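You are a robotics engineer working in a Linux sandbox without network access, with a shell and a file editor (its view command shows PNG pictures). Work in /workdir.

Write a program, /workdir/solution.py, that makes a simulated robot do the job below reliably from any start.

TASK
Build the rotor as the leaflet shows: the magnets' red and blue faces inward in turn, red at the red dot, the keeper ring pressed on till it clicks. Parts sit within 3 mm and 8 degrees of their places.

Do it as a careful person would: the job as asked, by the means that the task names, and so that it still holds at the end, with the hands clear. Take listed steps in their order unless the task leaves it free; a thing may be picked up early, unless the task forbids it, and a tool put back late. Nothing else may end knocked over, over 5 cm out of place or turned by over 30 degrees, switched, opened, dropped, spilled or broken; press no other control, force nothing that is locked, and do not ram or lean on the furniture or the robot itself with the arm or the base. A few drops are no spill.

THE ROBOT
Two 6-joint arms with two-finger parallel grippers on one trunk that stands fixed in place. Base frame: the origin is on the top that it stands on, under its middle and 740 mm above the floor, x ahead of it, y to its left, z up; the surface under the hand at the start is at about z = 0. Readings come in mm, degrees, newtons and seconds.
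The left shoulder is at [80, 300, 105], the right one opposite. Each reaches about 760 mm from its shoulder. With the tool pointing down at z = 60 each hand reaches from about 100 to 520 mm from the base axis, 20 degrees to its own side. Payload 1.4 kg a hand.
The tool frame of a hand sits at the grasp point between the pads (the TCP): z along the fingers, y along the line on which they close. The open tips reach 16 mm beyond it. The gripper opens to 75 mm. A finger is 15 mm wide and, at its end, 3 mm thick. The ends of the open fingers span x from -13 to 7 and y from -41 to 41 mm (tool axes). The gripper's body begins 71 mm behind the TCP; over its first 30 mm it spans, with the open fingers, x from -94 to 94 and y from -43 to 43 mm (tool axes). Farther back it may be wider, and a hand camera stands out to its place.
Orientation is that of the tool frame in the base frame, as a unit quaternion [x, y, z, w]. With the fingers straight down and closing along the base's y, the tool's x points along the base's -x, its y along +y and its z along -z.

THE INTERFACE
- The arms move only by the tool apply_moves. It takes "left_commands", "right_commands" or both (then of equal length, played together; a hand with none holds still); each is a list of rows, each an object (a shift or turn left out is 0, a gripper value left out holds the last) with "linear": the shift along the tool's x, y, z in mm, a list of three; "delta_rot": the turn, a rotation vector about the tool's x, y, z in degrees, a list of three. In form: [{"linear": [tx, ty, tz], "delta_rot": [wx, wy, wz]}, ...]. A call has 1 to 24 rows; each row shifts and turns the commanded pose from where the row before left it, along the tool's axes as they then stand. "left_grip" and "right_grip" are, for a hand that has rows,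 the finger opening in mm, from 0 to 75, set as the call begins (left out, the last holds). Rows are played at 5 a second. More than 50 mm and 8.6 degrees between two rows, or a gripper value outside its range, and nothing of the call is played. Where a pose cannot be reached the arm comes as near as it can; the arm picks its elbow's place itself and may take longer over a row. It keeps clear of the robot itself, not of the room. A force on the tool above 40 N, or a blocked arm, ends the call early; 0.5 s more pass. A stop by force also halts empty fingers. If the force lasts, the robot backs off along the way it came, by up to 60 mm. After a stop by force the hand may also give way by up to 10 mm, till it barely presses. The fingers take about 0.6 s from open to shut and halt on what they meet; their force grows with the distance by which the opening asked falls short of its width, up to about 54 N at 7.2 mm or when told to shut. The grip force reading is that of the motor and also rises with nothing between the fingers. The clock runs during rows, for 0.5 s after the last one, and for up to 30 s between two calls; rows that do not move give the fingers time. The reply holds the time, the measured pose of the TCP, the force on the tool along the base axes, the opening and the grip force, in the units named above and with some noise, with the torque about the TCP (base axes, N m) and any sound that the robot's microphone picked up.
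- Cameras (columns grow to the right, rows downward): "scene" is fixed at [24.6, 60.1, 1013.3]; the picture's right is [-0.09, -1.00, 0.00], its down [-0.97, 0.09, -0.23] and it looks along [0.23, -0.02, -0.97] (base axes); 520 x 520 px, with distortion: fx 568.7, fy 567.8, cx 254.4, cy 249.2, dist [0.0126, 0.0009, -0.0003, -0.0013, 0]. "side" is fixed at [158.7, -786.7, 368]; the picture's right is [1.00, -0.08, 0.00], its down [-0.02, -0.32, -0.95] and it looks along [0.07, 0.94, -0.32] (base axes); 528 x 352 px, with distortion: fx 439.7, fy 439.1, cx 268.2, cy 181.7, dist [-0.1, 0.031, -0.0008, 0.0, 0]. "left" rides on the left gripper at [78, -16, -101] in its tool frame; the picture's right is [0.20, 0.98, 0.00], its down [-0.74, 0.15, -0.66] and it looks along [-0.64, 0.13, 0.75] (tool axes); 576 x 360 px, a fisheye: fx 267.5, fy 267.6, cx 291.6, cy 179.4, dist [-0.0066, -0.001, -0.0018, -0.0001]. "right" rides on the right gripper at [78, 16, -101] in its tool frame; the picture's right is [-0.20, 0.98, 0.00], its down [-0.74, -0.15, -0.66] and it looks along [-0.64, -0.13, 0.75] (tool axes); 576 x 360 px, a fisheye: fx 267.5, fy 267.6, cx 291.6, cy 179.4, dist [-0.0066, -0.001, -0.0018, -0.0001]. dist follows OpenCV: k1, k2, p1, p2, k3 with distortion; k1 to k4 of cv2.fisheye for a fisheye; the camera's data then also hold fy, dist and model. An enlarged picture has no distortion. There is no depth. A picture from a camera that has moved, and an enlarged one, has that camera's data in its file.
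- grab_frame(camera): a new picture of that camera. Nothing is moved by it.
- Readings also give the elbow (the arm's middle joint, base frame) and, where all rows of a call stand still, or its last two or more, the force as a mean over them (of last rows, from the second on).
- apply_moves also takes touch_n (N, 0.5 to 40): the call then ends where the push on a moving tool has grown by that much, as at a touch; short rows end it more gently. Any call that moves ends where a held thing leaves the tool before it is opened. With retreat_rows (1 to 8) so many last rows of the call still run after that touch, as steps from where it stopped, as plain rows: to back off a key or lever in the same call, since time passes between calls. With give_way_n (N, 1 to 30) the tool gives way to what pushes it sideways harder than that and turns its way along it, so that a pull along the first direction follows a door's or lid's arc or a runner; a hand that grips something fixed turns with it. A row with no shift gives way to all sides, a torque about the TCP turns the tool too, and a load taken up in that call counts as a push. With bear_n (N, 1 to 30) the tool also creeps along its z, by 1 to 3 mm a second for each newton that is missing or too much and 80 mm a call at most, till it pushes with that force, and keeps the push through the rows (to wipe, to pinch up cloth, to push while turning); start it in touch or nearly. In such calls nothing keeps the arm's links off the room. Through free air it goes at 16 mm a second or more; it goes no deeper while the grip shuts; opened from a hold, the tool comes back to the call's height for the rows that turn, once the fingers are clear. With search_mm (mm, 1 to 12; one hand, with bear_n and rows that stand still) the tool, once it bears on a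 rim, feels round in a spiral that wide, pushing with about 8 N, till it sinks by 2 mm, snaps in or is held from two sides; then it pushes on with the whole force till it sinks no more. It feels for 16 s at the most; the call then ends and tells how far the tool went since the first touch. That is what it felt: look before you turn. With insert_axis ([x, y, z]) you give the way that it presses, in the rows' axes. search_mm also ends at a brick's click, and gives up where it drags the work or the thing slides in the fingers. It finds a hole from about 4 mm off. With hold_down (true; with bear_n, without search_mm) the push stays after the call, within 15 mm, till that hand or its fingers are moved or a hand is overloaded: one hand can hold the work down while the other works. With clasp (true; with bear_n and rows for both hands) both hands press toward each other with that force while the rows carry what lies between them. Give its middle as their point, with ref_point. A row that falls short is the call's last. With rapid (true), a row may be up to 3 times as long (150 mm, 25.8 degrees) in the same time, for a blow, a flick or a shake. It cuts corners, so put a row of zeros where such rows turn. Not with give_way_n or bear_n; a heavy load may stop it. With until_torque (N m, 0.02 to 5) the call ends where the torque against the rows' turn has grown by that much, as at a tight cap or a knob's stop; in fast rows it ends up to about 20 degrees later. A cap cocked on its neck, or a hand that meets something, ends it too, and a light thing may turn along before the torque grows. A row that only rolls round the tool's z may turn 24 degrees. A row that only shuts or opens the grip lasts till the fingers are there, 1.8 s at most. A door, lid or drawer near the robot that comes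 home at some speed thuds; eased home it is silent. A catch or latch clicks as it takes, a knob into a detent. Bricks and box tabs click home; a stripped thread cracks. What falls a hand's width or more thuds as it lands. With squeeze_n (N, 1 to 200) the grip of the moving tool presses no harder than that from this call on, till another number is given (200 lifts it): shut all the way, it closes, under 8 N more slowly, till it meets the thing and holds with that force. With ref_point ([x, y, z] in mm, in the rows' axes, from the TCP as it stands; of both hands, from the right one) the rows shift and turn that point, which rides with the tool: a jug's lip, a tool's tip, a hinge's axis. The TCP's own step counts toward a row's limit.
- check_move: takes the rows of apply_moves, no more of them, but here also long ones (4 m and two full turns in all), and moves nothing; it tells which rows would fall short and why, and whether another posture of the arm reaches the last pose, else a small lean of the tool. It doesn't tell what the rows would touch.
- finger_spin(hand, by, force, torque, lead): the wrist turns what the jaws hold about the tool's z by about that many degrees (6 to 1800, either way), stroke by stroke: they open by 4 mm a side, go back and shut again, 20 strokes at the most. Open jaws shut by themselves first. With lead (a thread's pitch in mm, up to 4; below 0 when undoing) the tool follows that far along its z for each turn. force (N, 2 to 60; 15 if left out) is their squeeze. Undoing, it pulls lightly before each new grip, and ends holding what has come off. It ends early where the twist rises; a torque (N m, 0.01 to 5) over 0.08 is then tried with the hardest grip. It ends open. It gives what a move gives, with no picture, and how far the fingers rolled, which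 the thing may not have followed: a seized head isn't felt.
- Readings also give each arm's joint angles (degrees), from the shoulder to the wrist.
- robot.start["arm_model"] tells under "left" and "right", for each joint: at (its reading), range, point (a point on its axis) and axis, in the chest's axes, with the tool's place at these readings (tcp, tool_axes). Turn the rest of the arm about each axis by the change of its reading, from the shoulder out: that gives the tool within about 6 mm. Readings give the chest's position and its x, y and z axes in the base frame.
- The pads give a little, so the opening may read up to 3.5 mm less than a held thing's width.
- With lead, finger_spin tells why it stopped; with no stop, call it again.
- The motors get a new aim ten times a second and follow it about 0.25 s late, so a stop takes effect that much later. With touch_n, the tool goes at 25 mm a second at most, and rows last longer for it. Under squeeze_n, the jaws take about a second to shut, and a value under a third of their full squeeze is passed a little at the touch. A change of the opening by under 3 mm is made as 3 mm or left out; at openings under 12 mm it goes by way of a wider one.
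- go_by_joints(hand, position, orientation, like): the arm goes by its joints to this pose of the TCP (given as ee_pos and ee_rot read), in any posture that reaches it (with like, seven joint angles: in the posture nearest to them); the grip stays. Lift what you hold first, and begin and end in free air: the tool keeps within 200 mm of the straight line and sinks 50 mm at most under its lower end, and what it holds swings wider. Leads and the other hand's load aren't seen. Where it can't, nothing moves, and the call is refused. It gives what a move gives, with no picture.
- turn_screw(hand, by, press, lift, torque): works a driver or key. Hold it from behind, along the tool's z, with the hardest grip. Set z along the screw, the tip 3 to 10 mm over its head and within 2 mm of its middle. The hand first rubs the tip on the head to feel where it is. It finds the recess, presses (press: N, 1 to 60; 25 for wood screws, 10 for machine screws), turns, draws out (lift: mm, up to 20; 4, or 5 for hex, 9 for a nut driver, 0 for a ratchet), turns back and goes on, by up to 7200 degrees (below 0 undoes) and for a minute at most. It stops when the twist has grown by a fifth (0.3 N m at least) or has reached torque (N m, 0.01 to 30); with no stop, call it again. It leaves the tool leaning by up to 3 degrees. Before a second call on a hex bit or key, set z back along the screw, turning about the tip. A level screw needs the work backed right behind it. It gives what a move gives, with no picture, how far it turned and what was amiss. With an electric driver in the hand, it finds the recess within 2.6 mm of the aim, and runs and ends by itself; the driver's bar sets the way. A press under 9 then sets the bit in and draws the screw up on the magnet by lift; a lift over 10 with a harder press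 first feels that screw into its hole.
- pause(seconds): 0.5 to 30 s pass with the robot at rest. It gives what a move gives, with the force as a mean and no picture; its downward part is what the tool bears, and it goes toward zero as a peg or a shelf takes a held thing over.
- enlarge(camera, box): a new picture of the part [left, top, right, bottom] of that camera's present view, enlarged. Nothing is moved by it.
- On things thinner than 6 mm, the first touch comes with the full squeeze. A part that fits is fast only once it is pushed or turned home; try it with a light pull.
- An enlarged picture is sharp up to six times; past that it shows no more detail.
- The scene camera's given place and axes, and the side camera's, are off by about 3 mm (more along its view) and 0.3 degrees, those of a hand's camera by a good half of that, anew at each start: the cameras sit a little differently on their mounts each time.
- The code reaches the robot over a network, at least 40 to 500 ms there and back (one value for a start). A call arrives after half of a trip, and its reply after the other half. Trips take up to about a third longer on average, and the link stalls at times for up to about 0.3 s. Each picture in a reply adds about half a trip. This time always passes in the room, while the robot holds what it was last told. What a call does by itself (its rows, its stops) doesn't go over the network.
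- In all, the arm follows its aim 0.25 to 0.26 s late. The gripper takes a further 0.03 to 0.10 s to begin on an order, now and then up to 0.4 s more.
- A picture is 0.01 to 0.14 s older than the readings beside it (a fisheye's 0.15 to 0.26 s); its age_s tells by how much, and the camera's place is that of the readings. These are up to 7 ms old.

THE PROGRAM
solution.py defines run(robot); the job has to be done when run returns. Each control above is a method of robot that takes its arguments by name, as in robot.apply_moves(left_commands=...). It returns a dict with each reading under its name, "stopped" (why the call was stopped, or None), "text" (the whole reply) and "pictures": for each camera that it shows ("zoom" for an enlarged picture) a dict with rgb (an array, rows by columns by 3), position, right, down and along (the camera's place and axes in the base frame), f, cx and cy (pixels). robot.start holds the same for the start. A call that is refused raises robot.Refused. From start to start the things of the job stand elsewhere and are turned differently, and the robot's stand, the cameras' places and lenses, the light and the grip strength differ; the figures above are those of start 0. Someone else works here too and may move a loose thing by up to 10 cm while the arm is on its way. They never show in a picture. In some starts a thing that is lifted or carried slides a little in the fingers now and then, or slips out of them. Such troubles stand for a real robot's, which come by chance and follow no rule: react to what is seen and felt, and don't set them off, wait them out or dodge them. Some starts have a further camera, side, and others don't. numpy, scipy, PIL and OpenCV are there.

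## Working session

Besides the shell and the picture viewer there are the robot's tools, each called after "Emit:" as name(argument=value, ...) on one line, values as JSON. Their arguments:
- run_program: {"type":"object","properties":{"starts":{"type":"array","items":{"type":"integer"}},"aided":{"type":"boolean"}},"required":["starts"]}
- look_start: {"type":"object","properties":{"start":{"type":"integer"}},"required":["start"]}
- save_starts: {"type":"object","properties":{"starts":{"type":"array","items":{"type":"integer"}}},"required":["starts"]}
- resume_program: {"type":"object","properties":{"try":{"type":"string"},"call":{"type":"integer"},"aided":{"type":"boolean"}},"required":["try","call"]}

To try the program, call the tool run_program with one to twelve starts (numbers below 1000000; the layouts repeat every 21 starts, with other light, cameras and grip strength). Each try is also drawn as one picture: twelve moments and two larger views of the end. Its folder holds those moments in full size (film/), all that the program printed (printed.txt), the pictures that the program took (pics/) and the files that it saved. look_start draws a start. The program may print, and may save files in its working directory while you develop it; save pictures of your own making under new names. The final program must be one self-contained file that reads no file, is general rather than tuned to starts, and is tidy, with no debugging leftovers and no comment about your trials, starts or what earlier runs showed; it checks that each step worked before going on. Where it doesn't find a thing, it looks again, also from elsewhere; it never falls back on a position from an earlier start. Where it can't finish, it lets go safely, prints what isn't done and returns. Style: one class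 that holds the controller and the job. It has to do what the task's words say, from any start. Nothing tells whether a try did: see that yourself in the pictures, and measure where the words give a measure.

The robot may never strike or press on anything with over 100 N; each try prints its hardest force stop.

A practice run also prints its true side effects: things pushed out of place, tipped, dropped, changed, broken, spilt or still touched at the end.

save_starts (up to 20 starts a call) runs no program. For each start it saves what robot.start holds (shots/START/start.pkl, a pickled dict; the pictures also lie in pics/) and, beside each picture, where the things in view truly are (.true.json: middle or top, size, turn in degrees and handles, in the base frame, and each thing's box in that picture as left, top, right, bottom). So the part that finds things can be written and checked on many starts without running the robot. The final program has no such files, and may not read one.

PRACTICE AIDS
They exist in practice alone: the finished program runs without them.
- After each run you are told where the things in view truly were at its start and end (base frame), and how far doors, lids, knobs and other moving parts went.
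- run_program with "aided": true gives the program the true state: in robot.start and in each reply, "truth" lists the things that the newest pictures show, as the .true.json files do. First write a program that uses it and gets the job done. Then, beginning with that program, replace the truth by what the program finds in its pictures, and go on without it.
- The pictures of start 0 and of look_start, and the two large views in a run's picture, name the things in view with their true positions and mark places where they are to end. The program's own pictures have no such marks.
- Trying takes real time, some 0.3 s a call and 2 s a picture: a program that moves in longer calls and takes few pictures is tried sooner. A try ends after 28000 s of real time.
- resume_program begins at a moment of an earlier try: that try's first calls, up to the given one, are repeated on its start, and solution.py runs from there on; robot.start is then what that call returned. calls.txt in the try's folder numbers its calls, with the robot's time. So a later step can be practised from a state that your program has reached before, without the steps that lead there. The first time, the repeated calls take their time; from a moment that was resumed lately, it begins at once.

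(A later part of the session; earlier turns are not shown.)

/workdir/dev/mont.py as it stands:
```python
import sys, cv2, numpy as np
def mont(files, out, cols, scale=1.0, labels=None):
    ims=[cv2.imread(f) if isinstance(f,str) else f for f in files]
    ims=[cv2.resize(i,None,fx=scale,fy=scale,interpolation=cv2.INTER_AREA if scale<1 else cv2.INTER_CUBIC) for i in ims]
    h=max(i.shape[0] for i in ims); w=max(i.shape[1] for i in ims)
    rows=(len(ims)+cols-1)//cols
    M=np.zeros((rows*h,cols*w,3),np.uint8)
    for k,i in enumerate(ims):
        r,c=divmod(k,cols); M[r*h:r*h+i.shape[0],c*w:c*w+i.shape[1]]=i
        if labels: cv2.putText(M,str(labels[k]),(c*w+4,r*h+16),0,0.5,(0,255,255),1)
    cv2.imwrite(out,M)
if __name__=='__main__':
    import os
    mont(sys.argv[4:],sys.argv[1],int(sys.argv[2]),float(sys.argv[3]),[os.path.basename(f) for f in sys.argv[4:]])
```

View /workdir/dev/m.png

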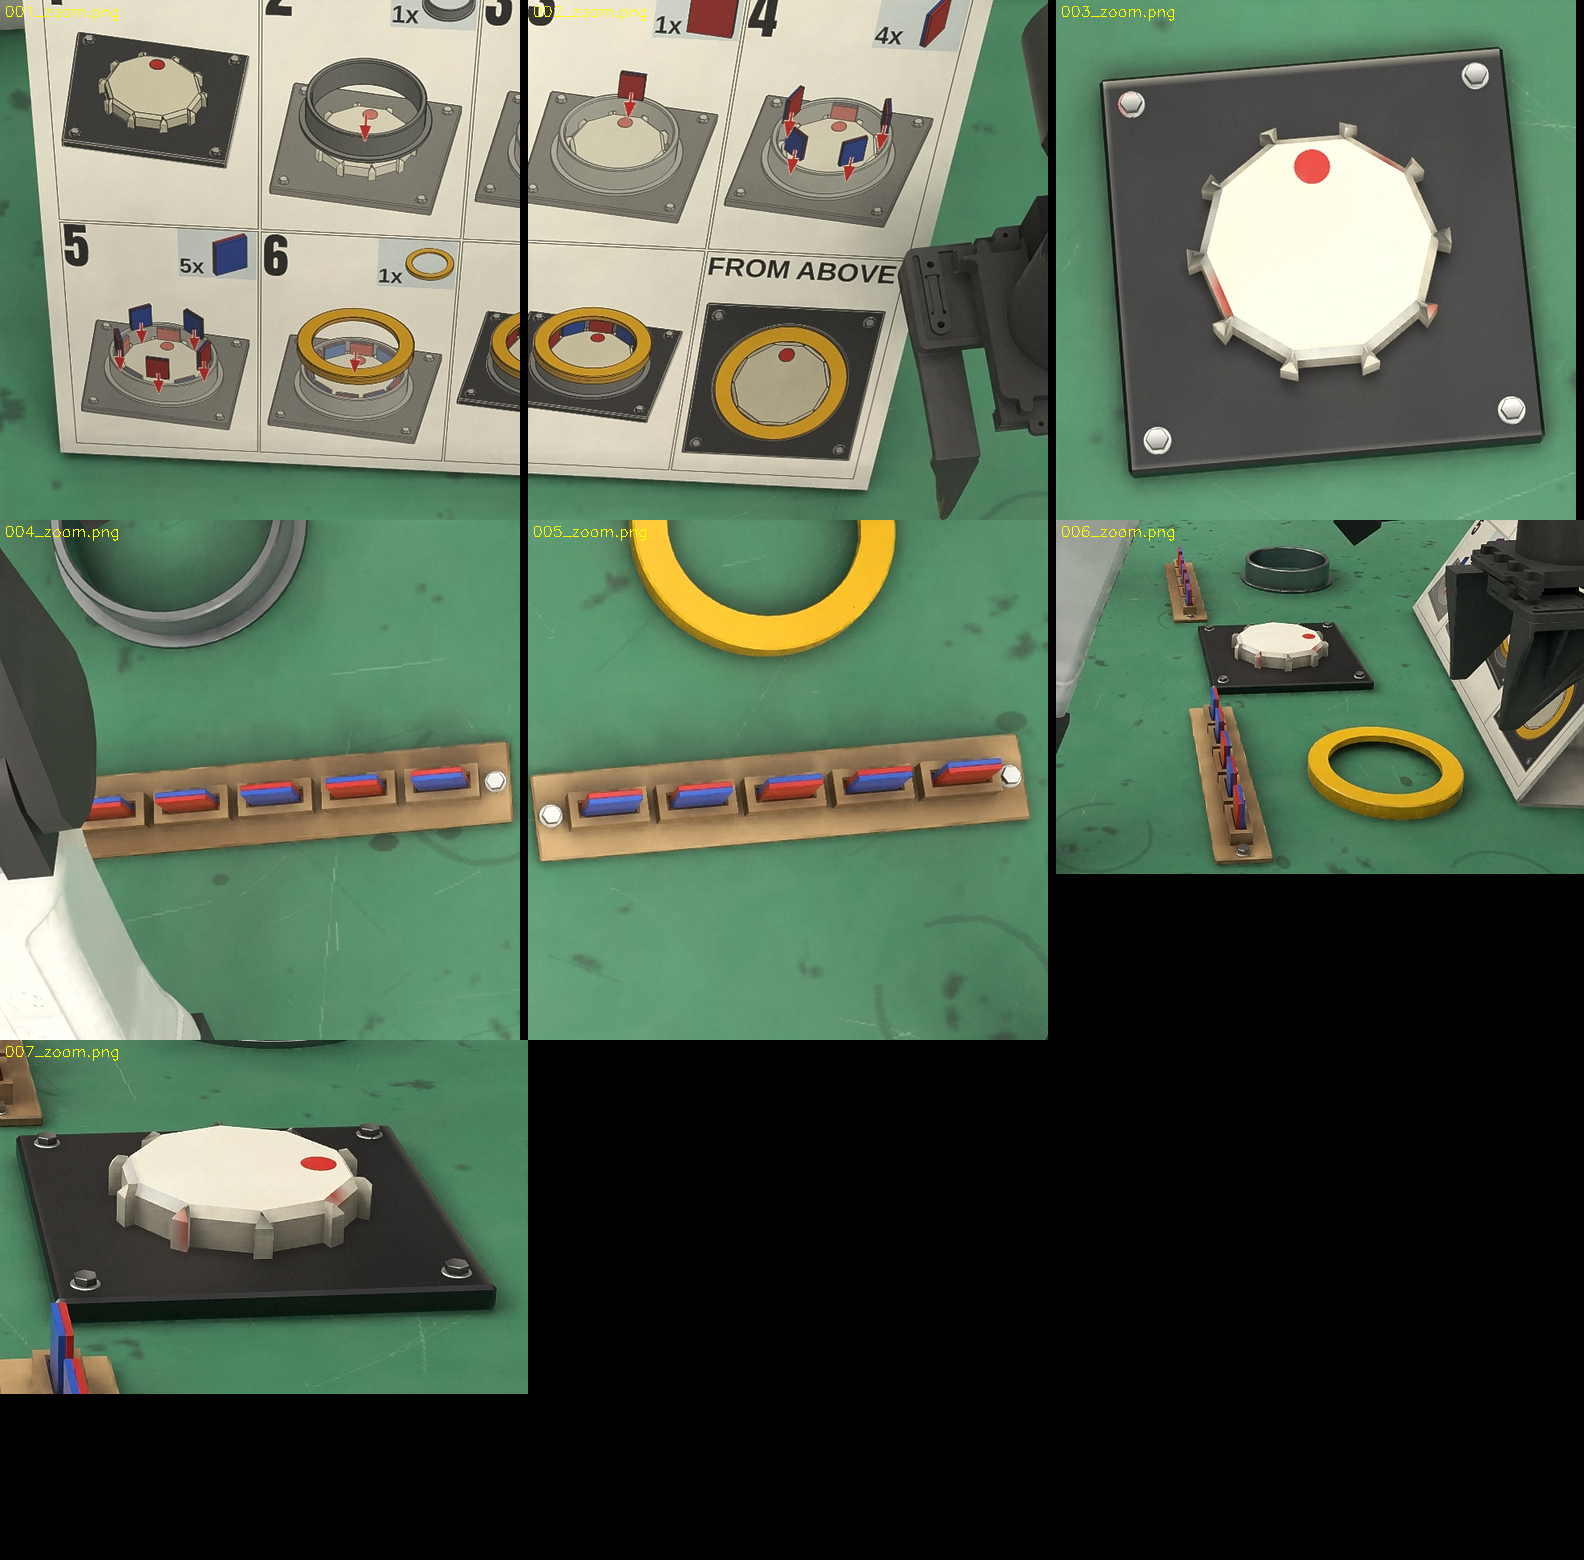

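```bash
cd /workdir; cat > solution.py <<'E'
import numpy as np
def proj(c,p):
    d=np.array(p,float)-c['position']
    x,y,z=d@c['right'],d@c['down'],d@c['along']
    return np.array([c['cx']+c['f']*x/z,c['cy']+c['f']*y/z])
def run(robot):
    P=robot.start['pictures']
    T=robot.start['truth']
    print(T)
    if isinstance(T,dict): T=T.get('things',T)
    def z(cam,p,half):
        u,v=proj(P[cam],p)
        h,w=P[cam]['rgb'].shape[:2]
        hh=half*h/w
        try:
            r=robot.enlarge(camera=cam,box=[int(u-half),int(v-hh),int(u+half),int(v+hh)])
            print(r['text'])
        except robot.Refused as e: print(e)
    for t in T:
        if 'ring' in t['name']:
            z('scene',t['centre'],43); z('side',t['centre'],44)
        if 'leaf' in t['name']:
            c=np.array(t['centre'])
            for dy in (140,50,-50,-140):
                z('scene',c+[30,dy,40],48)
                z('scene',c+[-45,dy,-70],48)
    m=[t['centre'] for t in T if 'magnet' in t['name']]
    j=np.mean(m,0); j[0]=320
    z('scene',j,43); z('side',j,44)
    z('side',m[-1],44)
    z('scene',m[-3],43)
E
```

```text
(no output)
```

Emit:
run_program(starts=[10], aided=true)

```text
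start 10: the program ran to its end; ended at 2 s after 16 calls; force stops 0; side effects: none; picture: runs/004_start10/film.png
truly, at the start (base frame, mm): steel rotor ring middle [357.0, 211.0, 15.0], turned 132.0 degrees; rotor magnet middle [235.0, 335.0, 20.0], turned -90.0 degrees; rotor magnet middle [235.0, 295.0, 20.0], turned -90.0 degrees; rotor magnet middle [235.0, 255.0, 20.0], turned 90.0 degrees; rotor magnet middle [235.0, 215.0, 20.0], turned -90.0 degrees; rotor magnet middle [235.0, 175.0, 20.0], turned 90.0 degrees; rotor magnet middle [235.0, -115.0, 20.0], turned 90.0 degrees; rotor magnet middle [235.0, -155.0, 20.0], turned 90.0 degrees; rotor magnet middle [235.0, -195.0, 20.0], turned -90.0 degrees; rotor magnet middle [235.0, -235.0, 20.0], turned 90.0 degrees; rotor magnet middle [235.0, -275.0, 20.0], turned -90.0 degrees; keeper ring middle [372.0, -178.0, 6.0], turned 133.0 degrees; leaflet middle [642.0, 12.0, 133.0], turned -86.0 degrees
truly, at the end (base frame, mm): steel rotor ring middle [357.0, 211.0, 15.0], turned 132.0 degrees; rotor magnet middle [235.0, 335.0, 20.0], turned -90.0 degrees; rotor magnet middle [235.0, 295.0, 20.0], turned -90.0 degrees; rotor magnet middle [235.0, 255.0, 20.0], turned 90.0 degrees; rotor magnet middle [235.0, 215.0, 20.0], turned -90.0 degrees; rotor magnet middle [235.0, 175.0, 20.0], turned 90.0 degrees; rotor magnet middle [235.0, -115.0, 20.0], turned 90.0 degrees; rotor magnet middle [235.0, -155.0, 20.0], turned 90.0 degrees; rotor magnet middle [235.0, -195.0, 20.0], turned -90.0 degrees; rotor magnet middle [235.0, -235.0, 20.0], turned 90.0 degrees; rotor magnet middle [235.0, -275.0, 20.0], turned -90.0 degrees; keeper ring middle [372.0, -178.0, 6.0], turned 133.0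 degrees; leaflet middle [642.0, 12.0, 133.0], turned -86.0 degrees
[{'name': 'steel rotor ring', 'centre': [357.0, 211.0, 15.0], 'size': [126.0, 126.0, 30.0], 'yaw': 132.0, 'tilt': 0, 'foot_top_z': [0.0, 30.0]}, {'name': 'rotor magnet', 'centre': [235.0, 335.0, 20.0], 'size': [24.0, 5.0, 30.0], 'yaw': -90.0, 'tilt': 0, 'foot_top_z': [5.0, 35.0]}, {'name': 'rotor magnet', 'centre': [235.0, 295.0, 20.0], 'size': [24.0, 5.0, 30.0], 'yaw': -90.0, 'tilt': 0, 'foot_top_z': [5.0, 35.0]}, {'name': 'rotor magnet', 'centre': [235.0, 255.0, 20.0], 'size': [24.0, 5.0, 30.0], 'yaw': 90.0, 'tilt': 0, 'foot_top_z': [5.0, 35.0]}, {'name': 'rotor magnet', 'centre': [235.0, 215.0, 20.0], 'size': [24.0, 5.0, 30.0], 'yaw': -90.0, 'tilt': 0, 'foot_top_z': [5.0, 35.0]}, {'name': 'rotor magnet', 'centre': [235.0, 175.0, 20.0], 'size': [24.0, 5.0, 30.0], 'yaw': 90.0, 'tilt': 0, 'foot_top_z': [5.0, 35.0]}, {'name': 'rotor magnet', 'centre': [235.0, -115.0, 20.0], 'size': [24.0, 5.0, 30.0], 'yaw': 90.0, 'tilt': 0, 'foot_top_z': [5.0, 35.0]}, {'name': 'rotor magnet', 'centre': [235.0, -155.0, 20.0], 'size': [24.0, 5.0, 30.0], 'yaw': 90.0, 'tilt': 0, 'foot_top_z': [5.0, 35.0]}, {'name': 'rotor magnet', 'centre': [235.0, -195.0, 20.0], 'size': [24.0, 5.0, 30.0], 'yaw': -90.0, 'tilt': 0, 'foot_top_z': [5.0, 35.0]}, {'name': 'rotor magnet', 'centre': [235.0, -235.0, 20.0], 'size': [24.0, 5.0, 30.0], 'yaw': 90.0, 'tilt': 0, 'foot_top_z': [5.0, 35.0]}, {'name': 'rotor magnet', 'centre': [235.0, -275.0, 20.0], 'size': [24.0, 5.0, 30.0], 'yaw': -90.0, 'tilt': 0, 'foot_top_z': [5.0, 35.0]}, {'name': 'keeper ring', 'centre': [372.0, -178.0, 6.0], 'size': [122.0, 122.0, 12.0], 'yaw': 133.0, 'tilt': 0, 'foot_top_z': [0.0, 12.0]}, {'name': 'leaflet', 'centre': [642.0, 12.0, 133.0], 'size': [420.0, 193.0, 265.0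], 'yaw': -86.0, 'tilt': 0, 'foot_top_z': [0.0, 265.0]}]
6.05 times; it has an f, cx and cy of its own
5.95 times; it has an f, cx and cy of its own
6.04 times; it has an f, cx and cy of its own
5.80 times; it has an f, cx and cy of its own
5.43 times; it has an f, cx and cy of its own
5.42 times; it has an f, cx and cy of its own
-9 is not a number from 0 to 520
5.42 times; it has an f, cx and cy of its own
-26 is not a number from 0 to 520
5.43 times; it has an f, cx and cy of its own
-41 is not a number from 0 to 520
5.42 times; it has an f, cx and cy of its own
6.04 times; it has an f, cx and cy of its own
5.95 times; it has an f, cx and cy of its own
5.92 times; it has an f, cx and cy of its own
6.04 times; it has an f, cx and cy of its own
```

```bash
cd /workdir; python3 dev/mont.py dev/m.png 4 0.95 runs/004_start10/pics/*zoom.png; ls runs/004_start10/pics/*zoom.png
```

```text
runs/004_start10/pics/001_zoom.png
runs/004_start10/pics/002_zoom.png
runs/004_start10/pics/003_zoom.png
runs/004_start10/pics/004_zoom.png
runs/004_start10/pics/005_zoom.png
runs/004_start10/pics/006_zoom.png
runs/004_start10/pics/007_zoom.png
runs/004_start10/pics/008_zoom.png
runs/004_start10/pics/009_zoom.png
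runs/004_start10/pics/010_zoom.png
runs/004_start10/pics/011_zoom.png
runs/004_start10/pics/012_zoom.png
runs/004_start10/pics/013_zoom.png
```

View /workdir/dev/m.png

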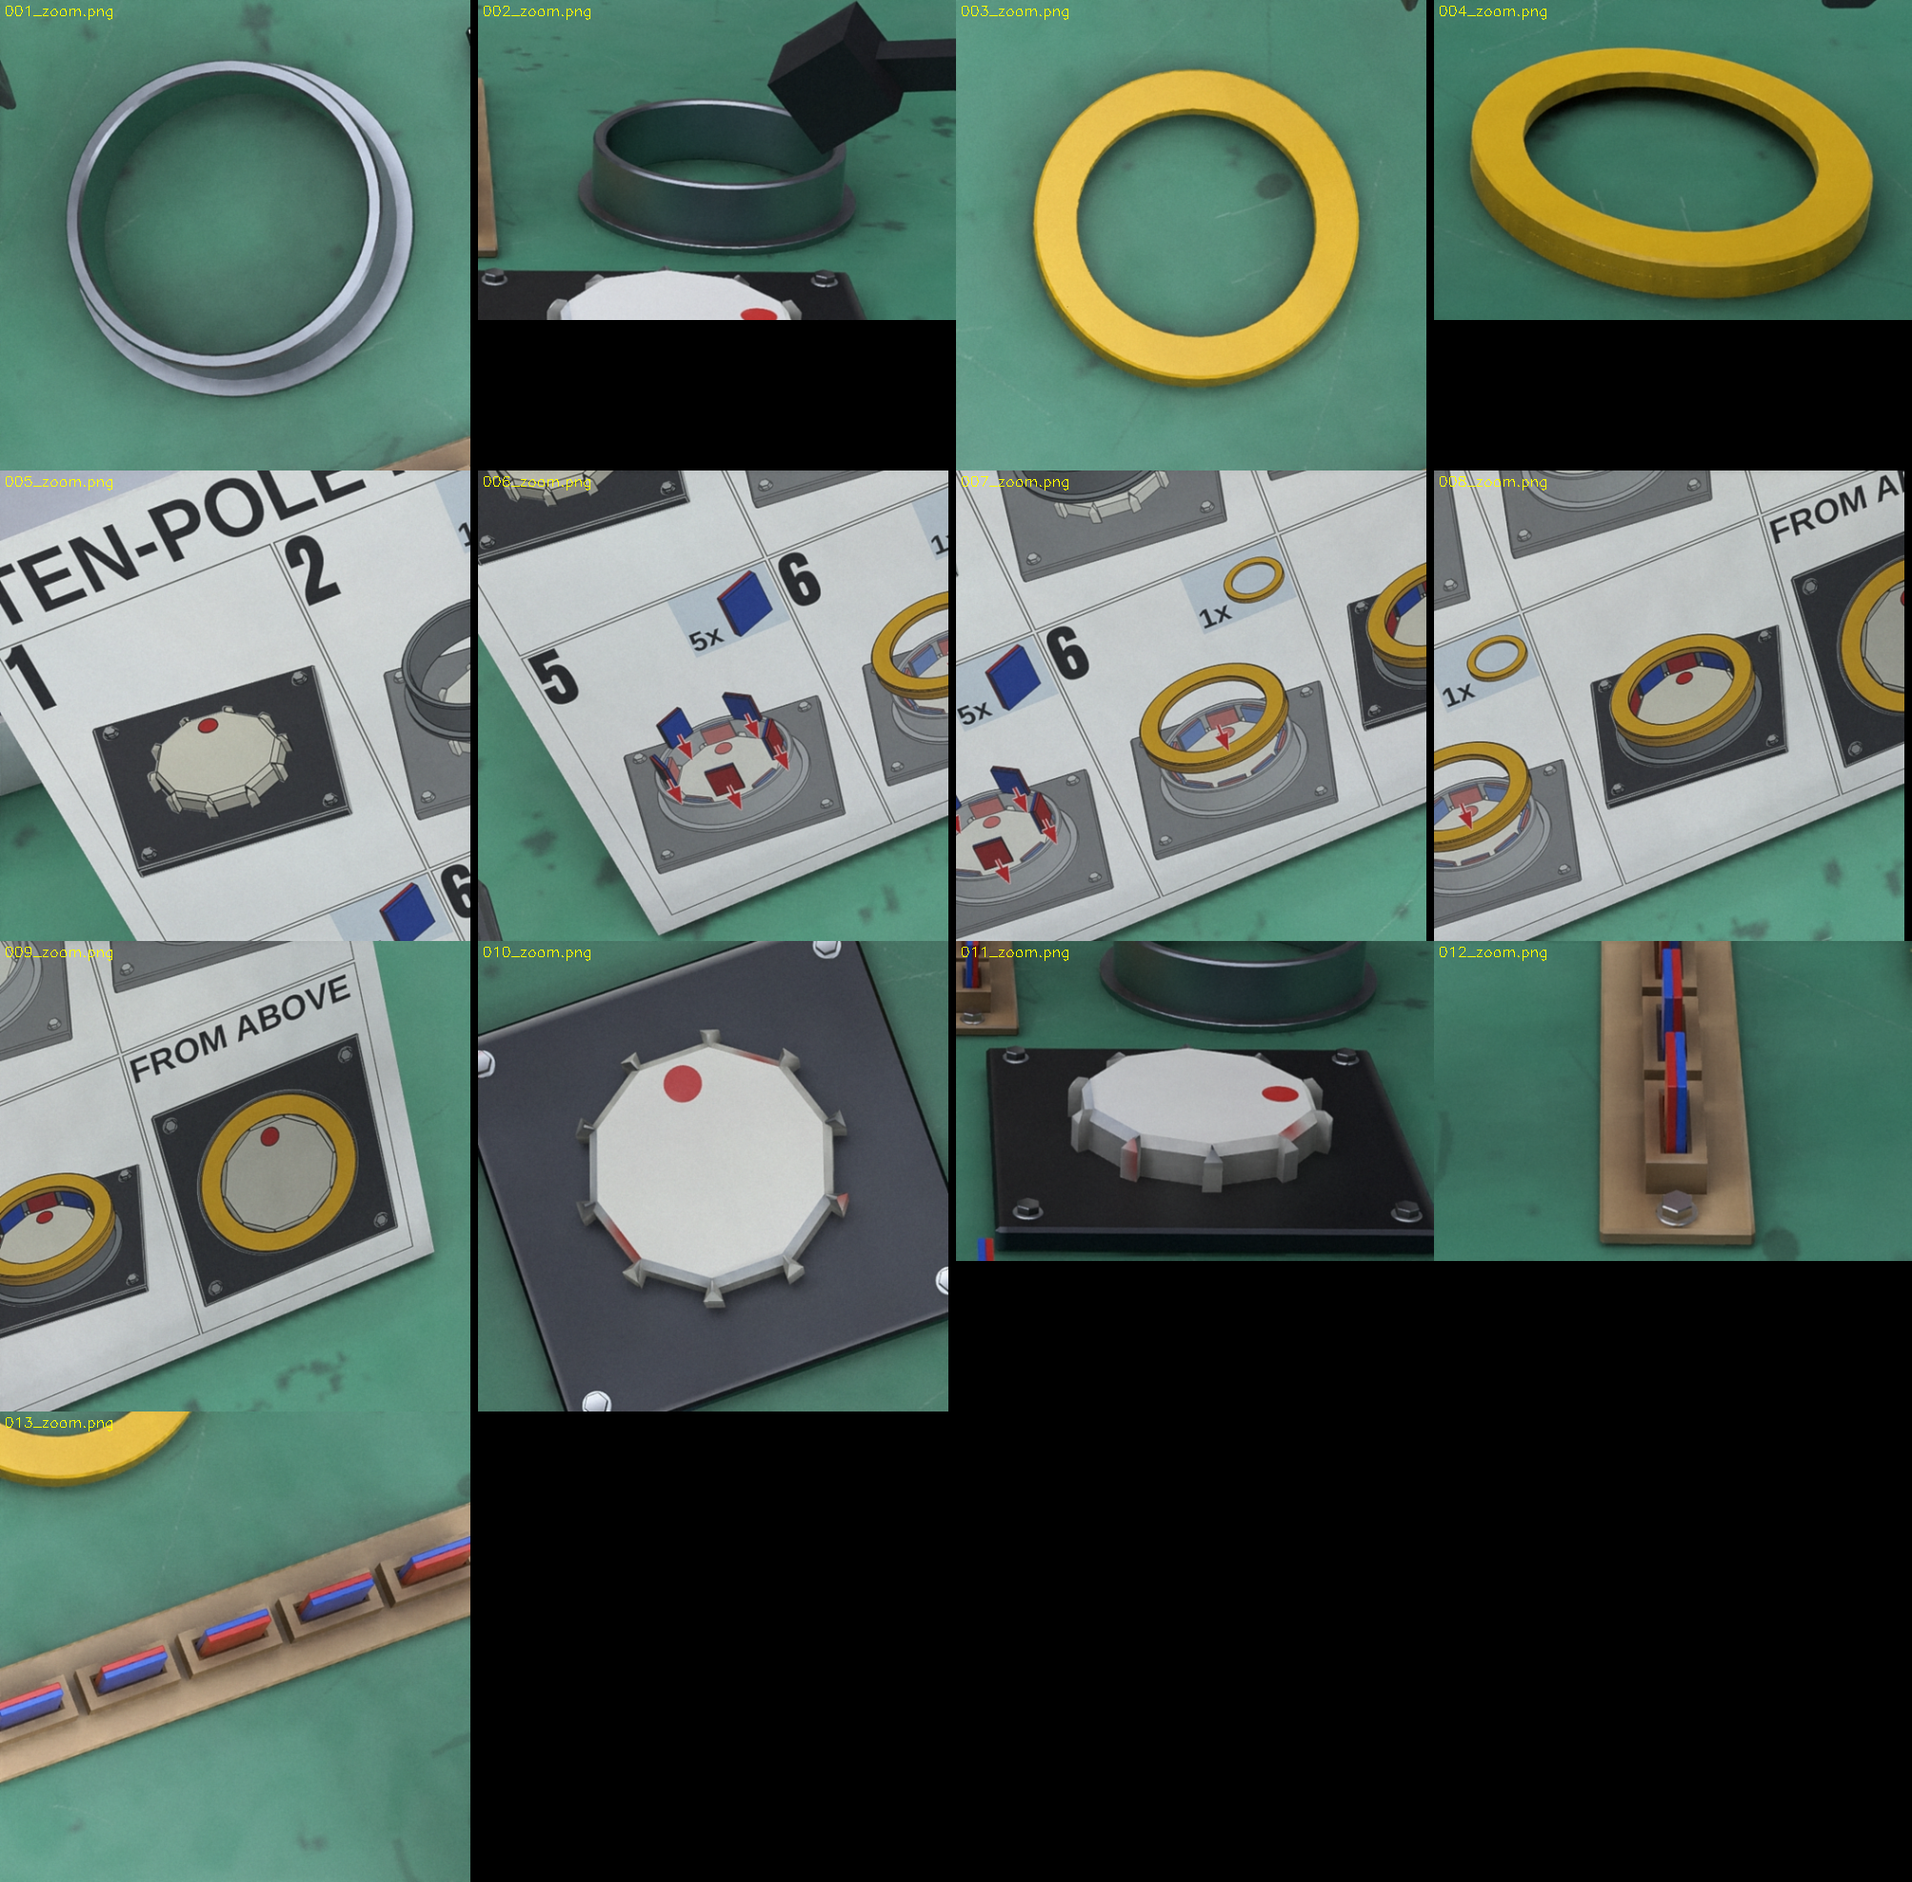

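View /workdir/runs/004_start10/film.png

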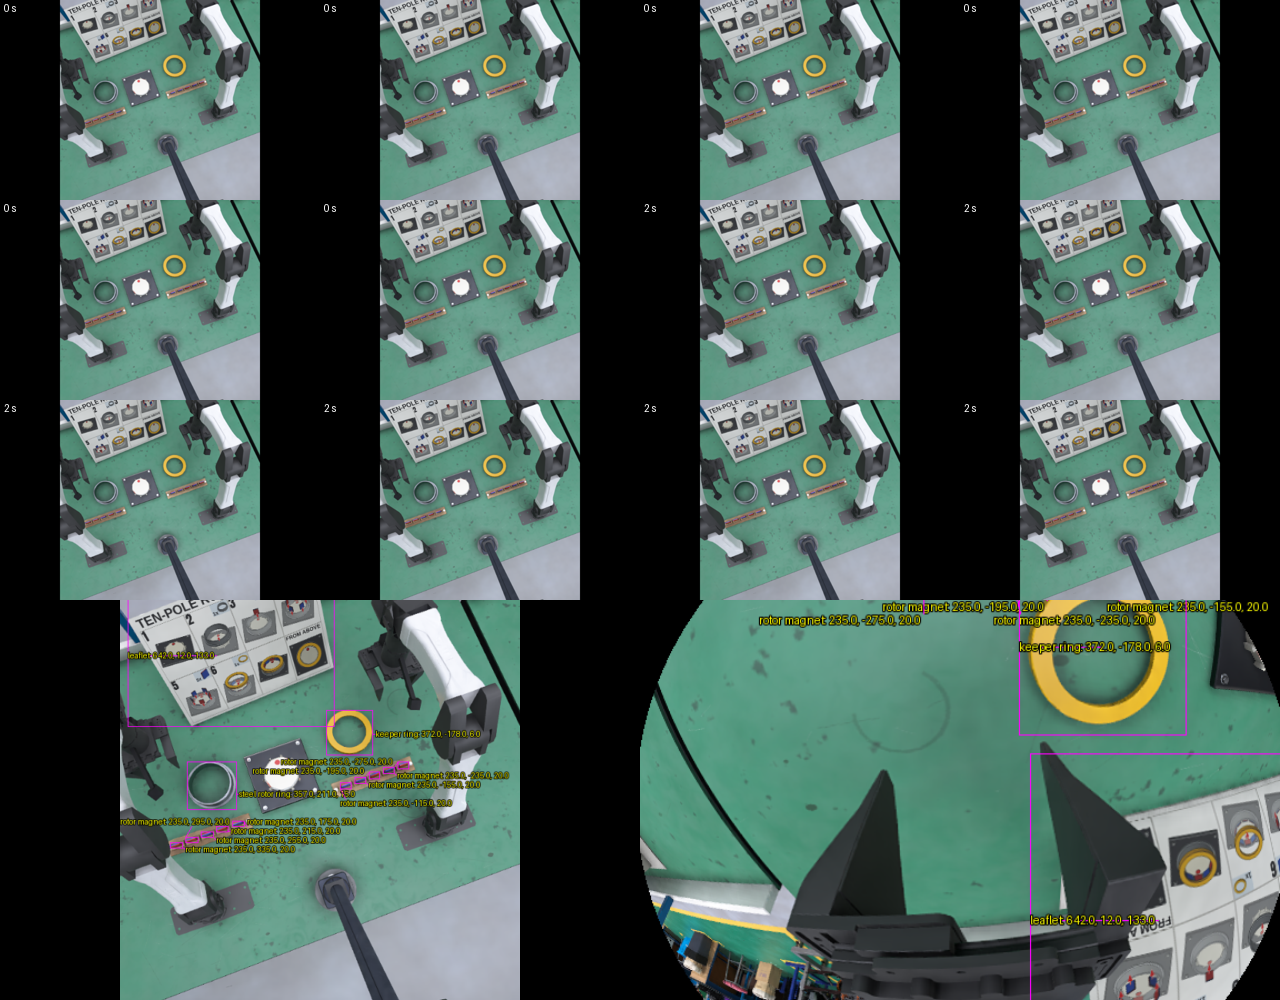

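```bash
cd /workdir; cat > dev/cam.py <<'E'
import json, cv2, numpy as np
def load(path):
    c=json.load(open(path.replace('.png','.json')))
    for k in ('position','right','down','along','dist'):
        if k in c: c[k]=np.array(c[k],float)
    c['rgb']=cv2.imread(path)[:,:,::-1].copy()
    return c
def Rof(c): return np.array([c['right'],c['down'],c['along']]).T
def proj(c,P):
    P=np.atleast_2d(P); d=(P-c['position'])@Rof(c)
    x,y,z=d.T; fy=c.get('fy',c['f'])
    if c.get('model')=='fisheye':
        r=np.hypot(x,y); th=np.arctan2(r,z); k=c['dist']
        td=th*(1+k[0]*th**2+k[1]*th**4+k[2]*th**6+k[3]*th**8)
        a,b=x/r*td,y/r*td
    else:
        a,b=x/z,y/z
        if 'dist' in c:
            k1,k2,p1,p2,k3=c['dist']; r2=a*a+b*b; g=1+k1*r2+k2*r2**2+k3*r2**3
            a,b=a*g+2*p1*a*b+p2*(r2+2*a*a), b*g+p1*(r2+2*b*b)+2*p2*a*b
    return np.c_[c['cx']+c['f']*a,c['cy']+fy*b]
def onplane(c,uv,z):
    uv=np.atleast_2d(uv).astype(float)
    d=np.c_[(uv[:,0]-c['cx'])/c['f'],(uv[:,1]-c['cy'])/c.get('fy',c['f']),np.ones(len(uv))]@Rof(c).T
    return c['position']+d*((z-c['position'][2])/d[:,2])[:,None]
def ortho(c,z,cx,cy,half,res):
    g=np.arange(-half,half,res)
    X,Y=np.meshgrid(cx-g,cy-g,indexing='ij')
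    uv=proj(c,np.c_[X.ravel(),Y.ravel(),np.full(X.size,z)]).astype(np.float32).reshape(len(g),len(g),2)
    return cv2.remap(c['rgb'],uv[...,0],uv[...,1],cv2.INTER_CUBIC)
def grid(im,s,x0,y0,x1,y1,step=20):
    o=cv2.resize(im[y0:y1,x0:x1],None,fx=s,fy=s,interpolation=cv2.INTER_CUBIC)
    for x in range((x0//step+1)*step,x1,step):
        X=int((x-x0+.5)*s); cv2.line(o,(X,0),(X,8),(255,255,0),1); cv2.putText(o,str(x),(X-10,20),0,.35,(255,255,0),1)
    for y in range((y0//step+1)*step,y1,step):
        Y=int((y-y0+.5)*s); cv2.line(o,(0,Y),(8,Y),(255,255,0),1); cv2.putText(o,str(y),(10,Y+4),0,.35,(255,255,0),1)
    return o
def save(p,im): cv2.imwrite(p,im[:,:,::-1])
E
python3 - <<'E'
import sys; sys.path.insert(0,'dev')
from cam import *
c=load('runs/004_start10/pics/011_zoom.png')
im=(255*(c['rgb']/255.)**0.6).astype(np.uint8)
save('dev/m.png',grid(im,3,0,90,528,352))
from scipy.optimize import least_squares
# hub top from scene zoom
c=load('runs/004_start10/pics/010_zoom.png')
g=c['rgb'].min(2)
for z in (20,22,24):
    m=(g>175).astype(np.uint8)
    m=cv2.morphologyEx(m,cv2.MORPH_OPEN,np.ones((9,9),np.uint8))
    cs,_=cv2.findContours(m,cv2.RETR_EXTERNAL,cv2.CHAIN_APPROX_NONE); k=max(cs,key=cv2.contourArea)[:,0]
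    P=onplane(c,k,z)[:,:2]
    def f(x):
        d=P-x[:2]; a=np.arctan2(d[:,1],d[:,0])-x[2]; a=(a+np.pi/10)%(np.pi/5)-np.pi/10
        return np.hypot(*d.T)*np.cos(a)-x[3]
    r=least_squares(f,[*P.mean(0),0,44],loss='cauchy',f_scale=.3); print(z,r.x,np.median(abs(r.fun)))
    red=(c['rgb'][...,0].astype(int)-c['rgb'][...,1]>70).astype(np.uint8)
    n,l,st,ce=cv2.connectedComponentsWithStats(red); i=1+np.argmax(st[1:,4]); print(onplane(c,ce[i],z), np.sqrt(st[i,4]/np.pi)*np.linalg.norm(c['position']-[320,30,z])/c['f'])
print(c['position'])
E
```

```text
20 [ 3.27428747e+02  2.89091092e+01 -5.54354838e-03  4.11164382e+01] 0.09543115809675129
[[358.75209568  28.81118429  20.        ]] 6.61214824526093
22 [ 3.26899457e+02  2.89109090e+01 -5.54317598e-03  4.10337494e+01] 0.09525238329913321
[[358.1598526   28.81317246  22.        ]] 6.59967894716654
24 [ 3.26370166e+02  2.89127088e+01 -5.54280261e-03  4.09510606e+01] 0.09507269804401375
[[357.56760952  28.81516062  24.        ]] 6.587211213205066
[  64.2   29.8 1014.7]
```

View /workdir/dev/m.png

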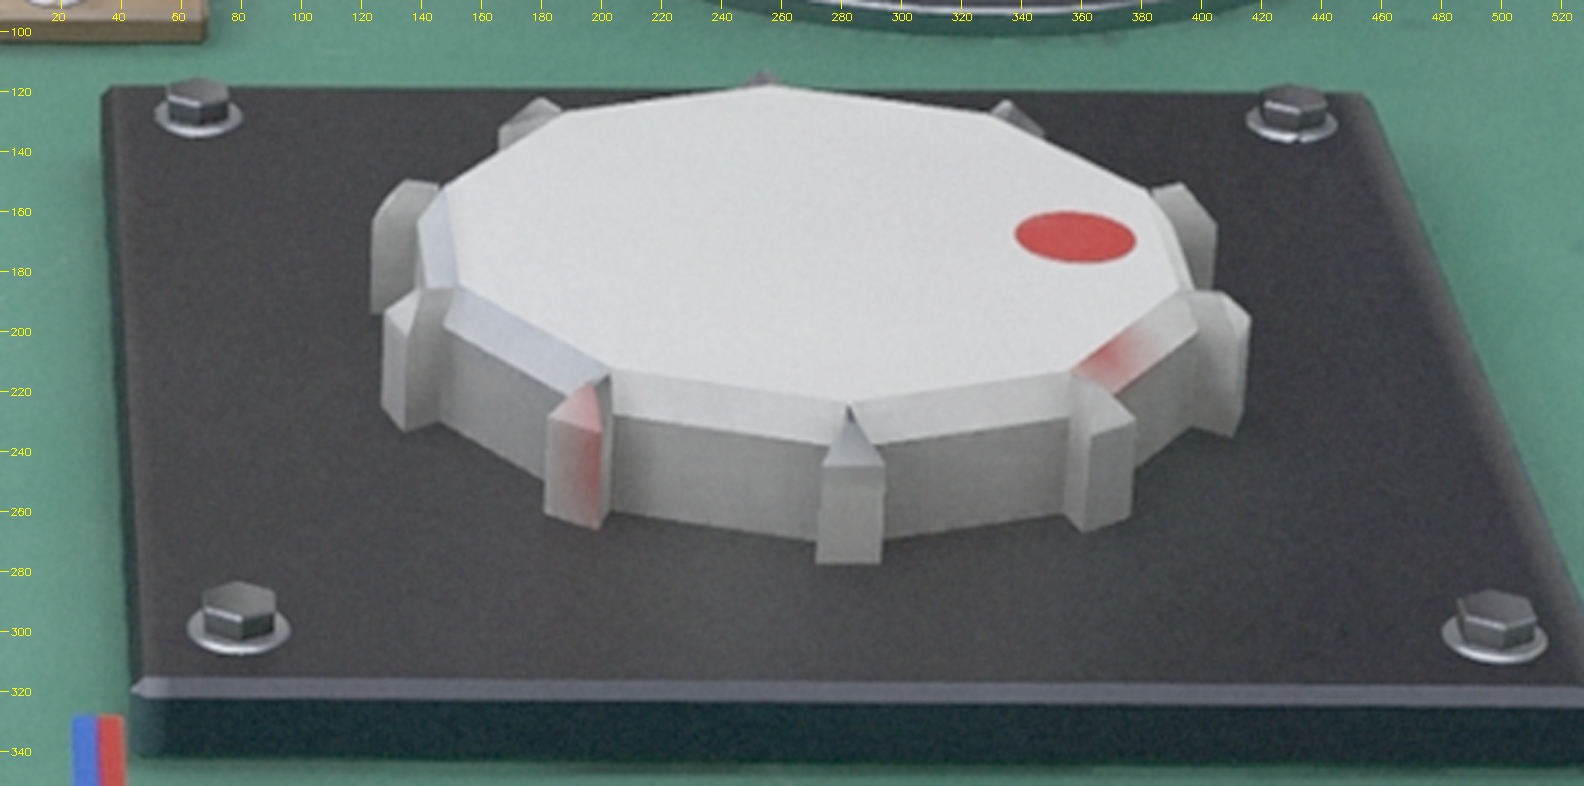

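```bash
cd /workdir; python3 - <<'E'
import sys; sys.path.insert(0,'dev')
from cam import *
from scipy.optimize import least_squares
c=load('runs/004_start10/pics/011_zoom.png')
print(c['position'],c['f'])
def px(x,y): return np.array([(x+.5)/3-.5,(y+.5)/3+90-.5])
def pol(r,a,z,t=0): a=np.radians(a); return np.array([r*np.cos(a)-t*np.sin(a),r*np.sin(a)+t*np.cos(a),z])
names='cx cy zt zp rv1 zc rr wr zr L bolt'.split()
def f(x):
    cx,cy,zt,zp,rv1,zc,rr,wr,zr,L,bolt=x
    Rv=41/np.cos(np.pi/10); o=np.array([cx,cy,0])
    obs=[(pol(Rv,-90,zt),px(848,402)),(pol(Rv,-126,zt),px(612,368)),(pol(Rv,-54,zt),px(1070,371)),(pol(Rv,-162,zt),px(458,286)),(pol(Rv,-18,zt),px(1180,289)),(pol(Rv,90,zt),px(768,85)),(pol(Rv,126,zt),px(565,113)),(pol(Rv,54,zt),px(988,116)),(pol(Rv,162,zt),px(445,188)),(pol(Rv,18,zt),px(1148,190)),
     (pol(rr,-90,zp,-wr),px(817,563)),(pol(rr,-90,zp,wr),px(882,563)),(pol(rr,-90,zr,-wr),px(821,464)),(pol(rr,-90,zr,wr),px(885,464)),
     (pol(rr,-126,zp,-wr),px(545,514)),(pol(rr,-126,zp,wr),px(599,529)),(pol(rr,-54,zp,-wr),px(1085,531)),(pol(rr,-54,zp,wr),px(1130,518)),
     (pol(rr,-54,zr,-wr),px(1089,435)),(pol(rr,-54,zr,wr),px(1135,422)),
     (pol(rv1,-108,zc,0),px(718,429)),(pol(rv1,-108,zp,0),px(713,526)),(pol(rv1,-72,zc,0),px(968,429)),(pol(rv1,-72,zp,0),px(965,526)),
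     (np.array([-bolt,-bolt,zp+1]),px(239,628)),(np.array([bolt,-bolt,zp+1]),px(1494,637)),(np.array([-bolt,bolt,zp+1]),px(199,116)),(np.array([bolt,bolt,zp+1]),px(1291,121)),
     (np.array([-L,-L,0]),px(133,757)),(np.array([-L,-L,zp-1.5]),px(131,690))]
    return np.concatenate([proj(c,o+p)[0]-u for p,u in obs]+[[(x[0]-326)*.01]])
r=least_squares(f,[326,30,22,8,44,19,52,3,18,80,66]); print(dict(zip(names,r.x.round(2)))); print(r.fun.round(1))
E
python3 - <<'E'
import sys; sys.path.insert(0,'/workdir/dev')
from cam import *
import os; os.chdir('/workdir')
c=load('runs/004_start10/pics/001_zoom.png'); a=ortho(c,30,357,211,70,.2)
c=load('runs/004_start10/pics/003_zoom.png'); b=ortho(c,12,372,-178,70,.2)
save('dev/m.png',np.hstack([a,b]))
import matplotlib
E
```

```text
[ 215.2 -796.8  410.2] 2617.7
{'cx': np.float64(320.26), 'cy': np.float64(26.49), 'zt': np.float64(24.83), 'zp': np.float64(8.87), 'rv1': np.float64(44.2), 'zc': np.float64(21.15), 'rr': np.float64(50.5), 'wr': np.float64(3.48), 'zr': np.float64(20.98), 'L': np.float64(79.35), 'bolt': np.float64(67.69)}
[-0.   0.5 -0.1  0.4 -0.6  0.3  0.2 -0.4  0.1  0.1  0.4  0.  -0.4 -0.4
  0.2 -0.5 -0.3 -0.5 -0.6  0.3 -0.2  0.1 -0.8  0.3  0.3  0.3  0.1  0.4
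 -0.  -0.3 -0.2  0.4 -0.7  0.8 -0.5 -0.4  0.2  0.2  0.2 -0.9  1.2 -0.2
  1.2  0.5  0.3  0.3 -0.7  1.   0.1 -1.1  0.  -1.2 -0.4 -1.6 -0.2 -1.
 -0.  -0.1  1.   2.  -0.1]Traceback (most recent call last):
  File "<stdin>", line 7, in <module>
ModuleNotFoundError: No module named 'matplotlib'
```

View /workdir/dev/m.png

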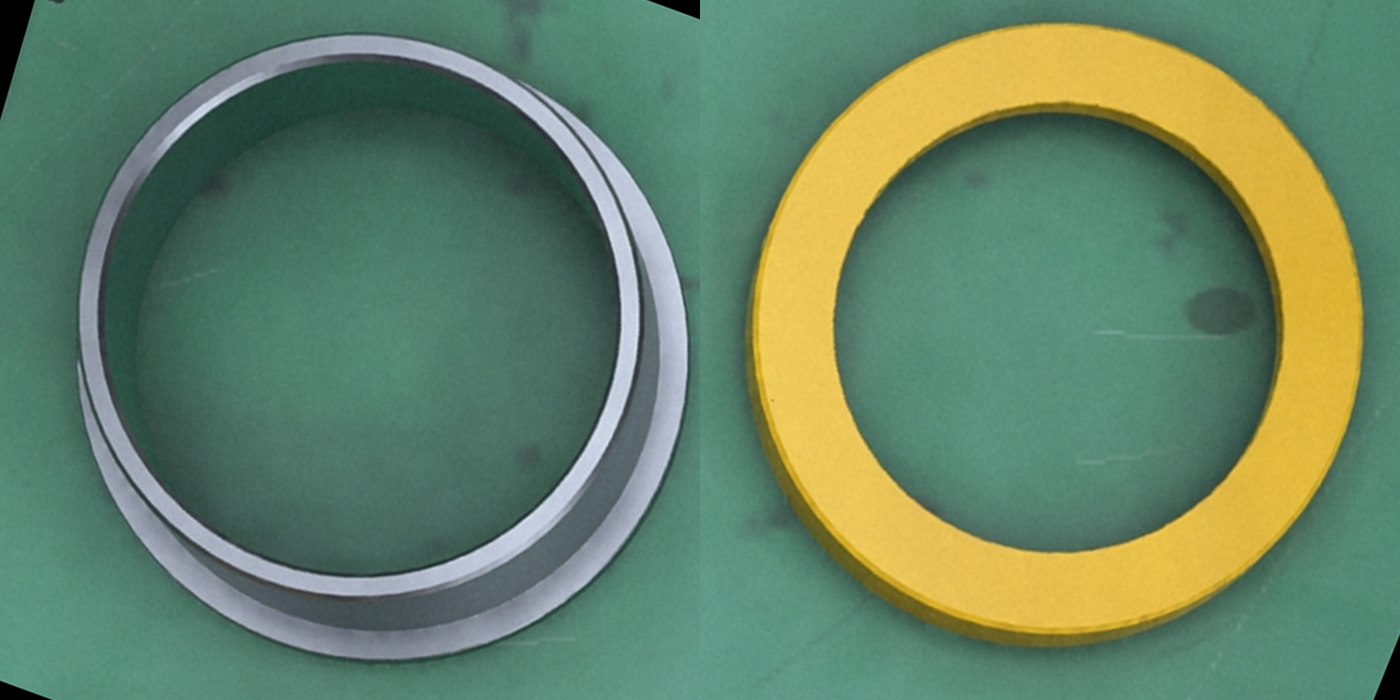

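```bash
cd /workdir; cat > solution.py <<'E'
import numpy as np, time, pickle
from scipy.spatial.transform import Rotation as Rot
DOWN=np.diag([-1.,1,-1])
def Rz(a): return Rot.from_euler('z',a,degrees=True).as_matrix()
class C:
    def __init__(s,robot):
        s.r=robot; s.last=robot.start
        s.cmd={h:s.pose(h) for h in ('left','right')}
    def pose(s,h): return np.array(s.last[h+'_ee_pos'],float),Rot.from_quat(s.last[h+'_ee_rot']).as_matrix()
    def rows(s,h,p,R,step=30,ang=8,hold=0):
        p0,R0=s.cmd[h]; rv=Rot.from_matrix(R0.T@R).as_rotvec(degrees=True)
        n=int(max(1,np.ceil(np.linalg.norm(p-p0)/step),np.ceil(np.linalg.norm(rv)/ang)))
        out=[]
        for i in range(n):
            Ri=R0@Rot.from_rotvec(rv*i/n,degrees=True).as_matrix()
            out.append({'linear':(Ri.T@(p-p0)/n).tolist(),'delta_rot':(rv/n).tolist()})
        return out+[{'linear':[0,0,0]}]*hold
    def go(s,h,p,yaw,grip=None,**k):
        p=np.array(p,float); R=Rz(yaw)@DOWN
        rows=s.rows(h,p,R,**k)
        while rows:
            a={h+'_commands':rows[:24]}; rows=rows[24:]
            if grip is not None: a[h+'_grip']=grip
            t=time.time(); s.last=s.r.apply_moves(**a)
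        s.cmd[h]=(p,R); q,Q=s.pose(h)
        print(h,p,yaw,'err',(q-p).round(1),Rot.from_matrix(Q@R.T).as_rotvec(degrees=True).round(1),s.last[h+'_joint angles'],s.last[h+'_wrist_force'],s.last['stopped'],list(s.last['pictures']),round(time.time()-t,1))
def run(robot):
    c=C(robot)
    c.go('left',[320,30,110],-45,grip=5)
    print(c.last['text']); print(c.last.keys())
    t=time.time(); r=robot.grab_frame(camera='left'); print(r['text'],r.keys(),time.time()-t)
    r=robot.enlarge(camera='left',box=[150,0,450,200]); print(r['text'],{k:v for k,v in r['pictures']['zoom'].items() if k!='rgb'})
    c.go('left',[367,30,80],-90); robot.grab_frame(camera='left')
    for d in (1,2,3,4,6,8,7,6,5,4,2,0):
        c.go('left',[367+d,30,80],-90)
    for d in (1,2,3,4,6,8,7,6,5,4,2,0):
        c.go('left',[367,30+d,80],-90)
    for d in (1,2,3,4,6,8,7,6,5,4,2,0):
        c.go('left',[367,30,80+d],-90)
    c.go('left',[235,255,90],-90,grip=25); robot.grab_frame(camera='left')
    print(robot.check_move(left_commands=[{'delta_rot':[0,0,60]}])['text'])
E
```

```text
(no output)
```

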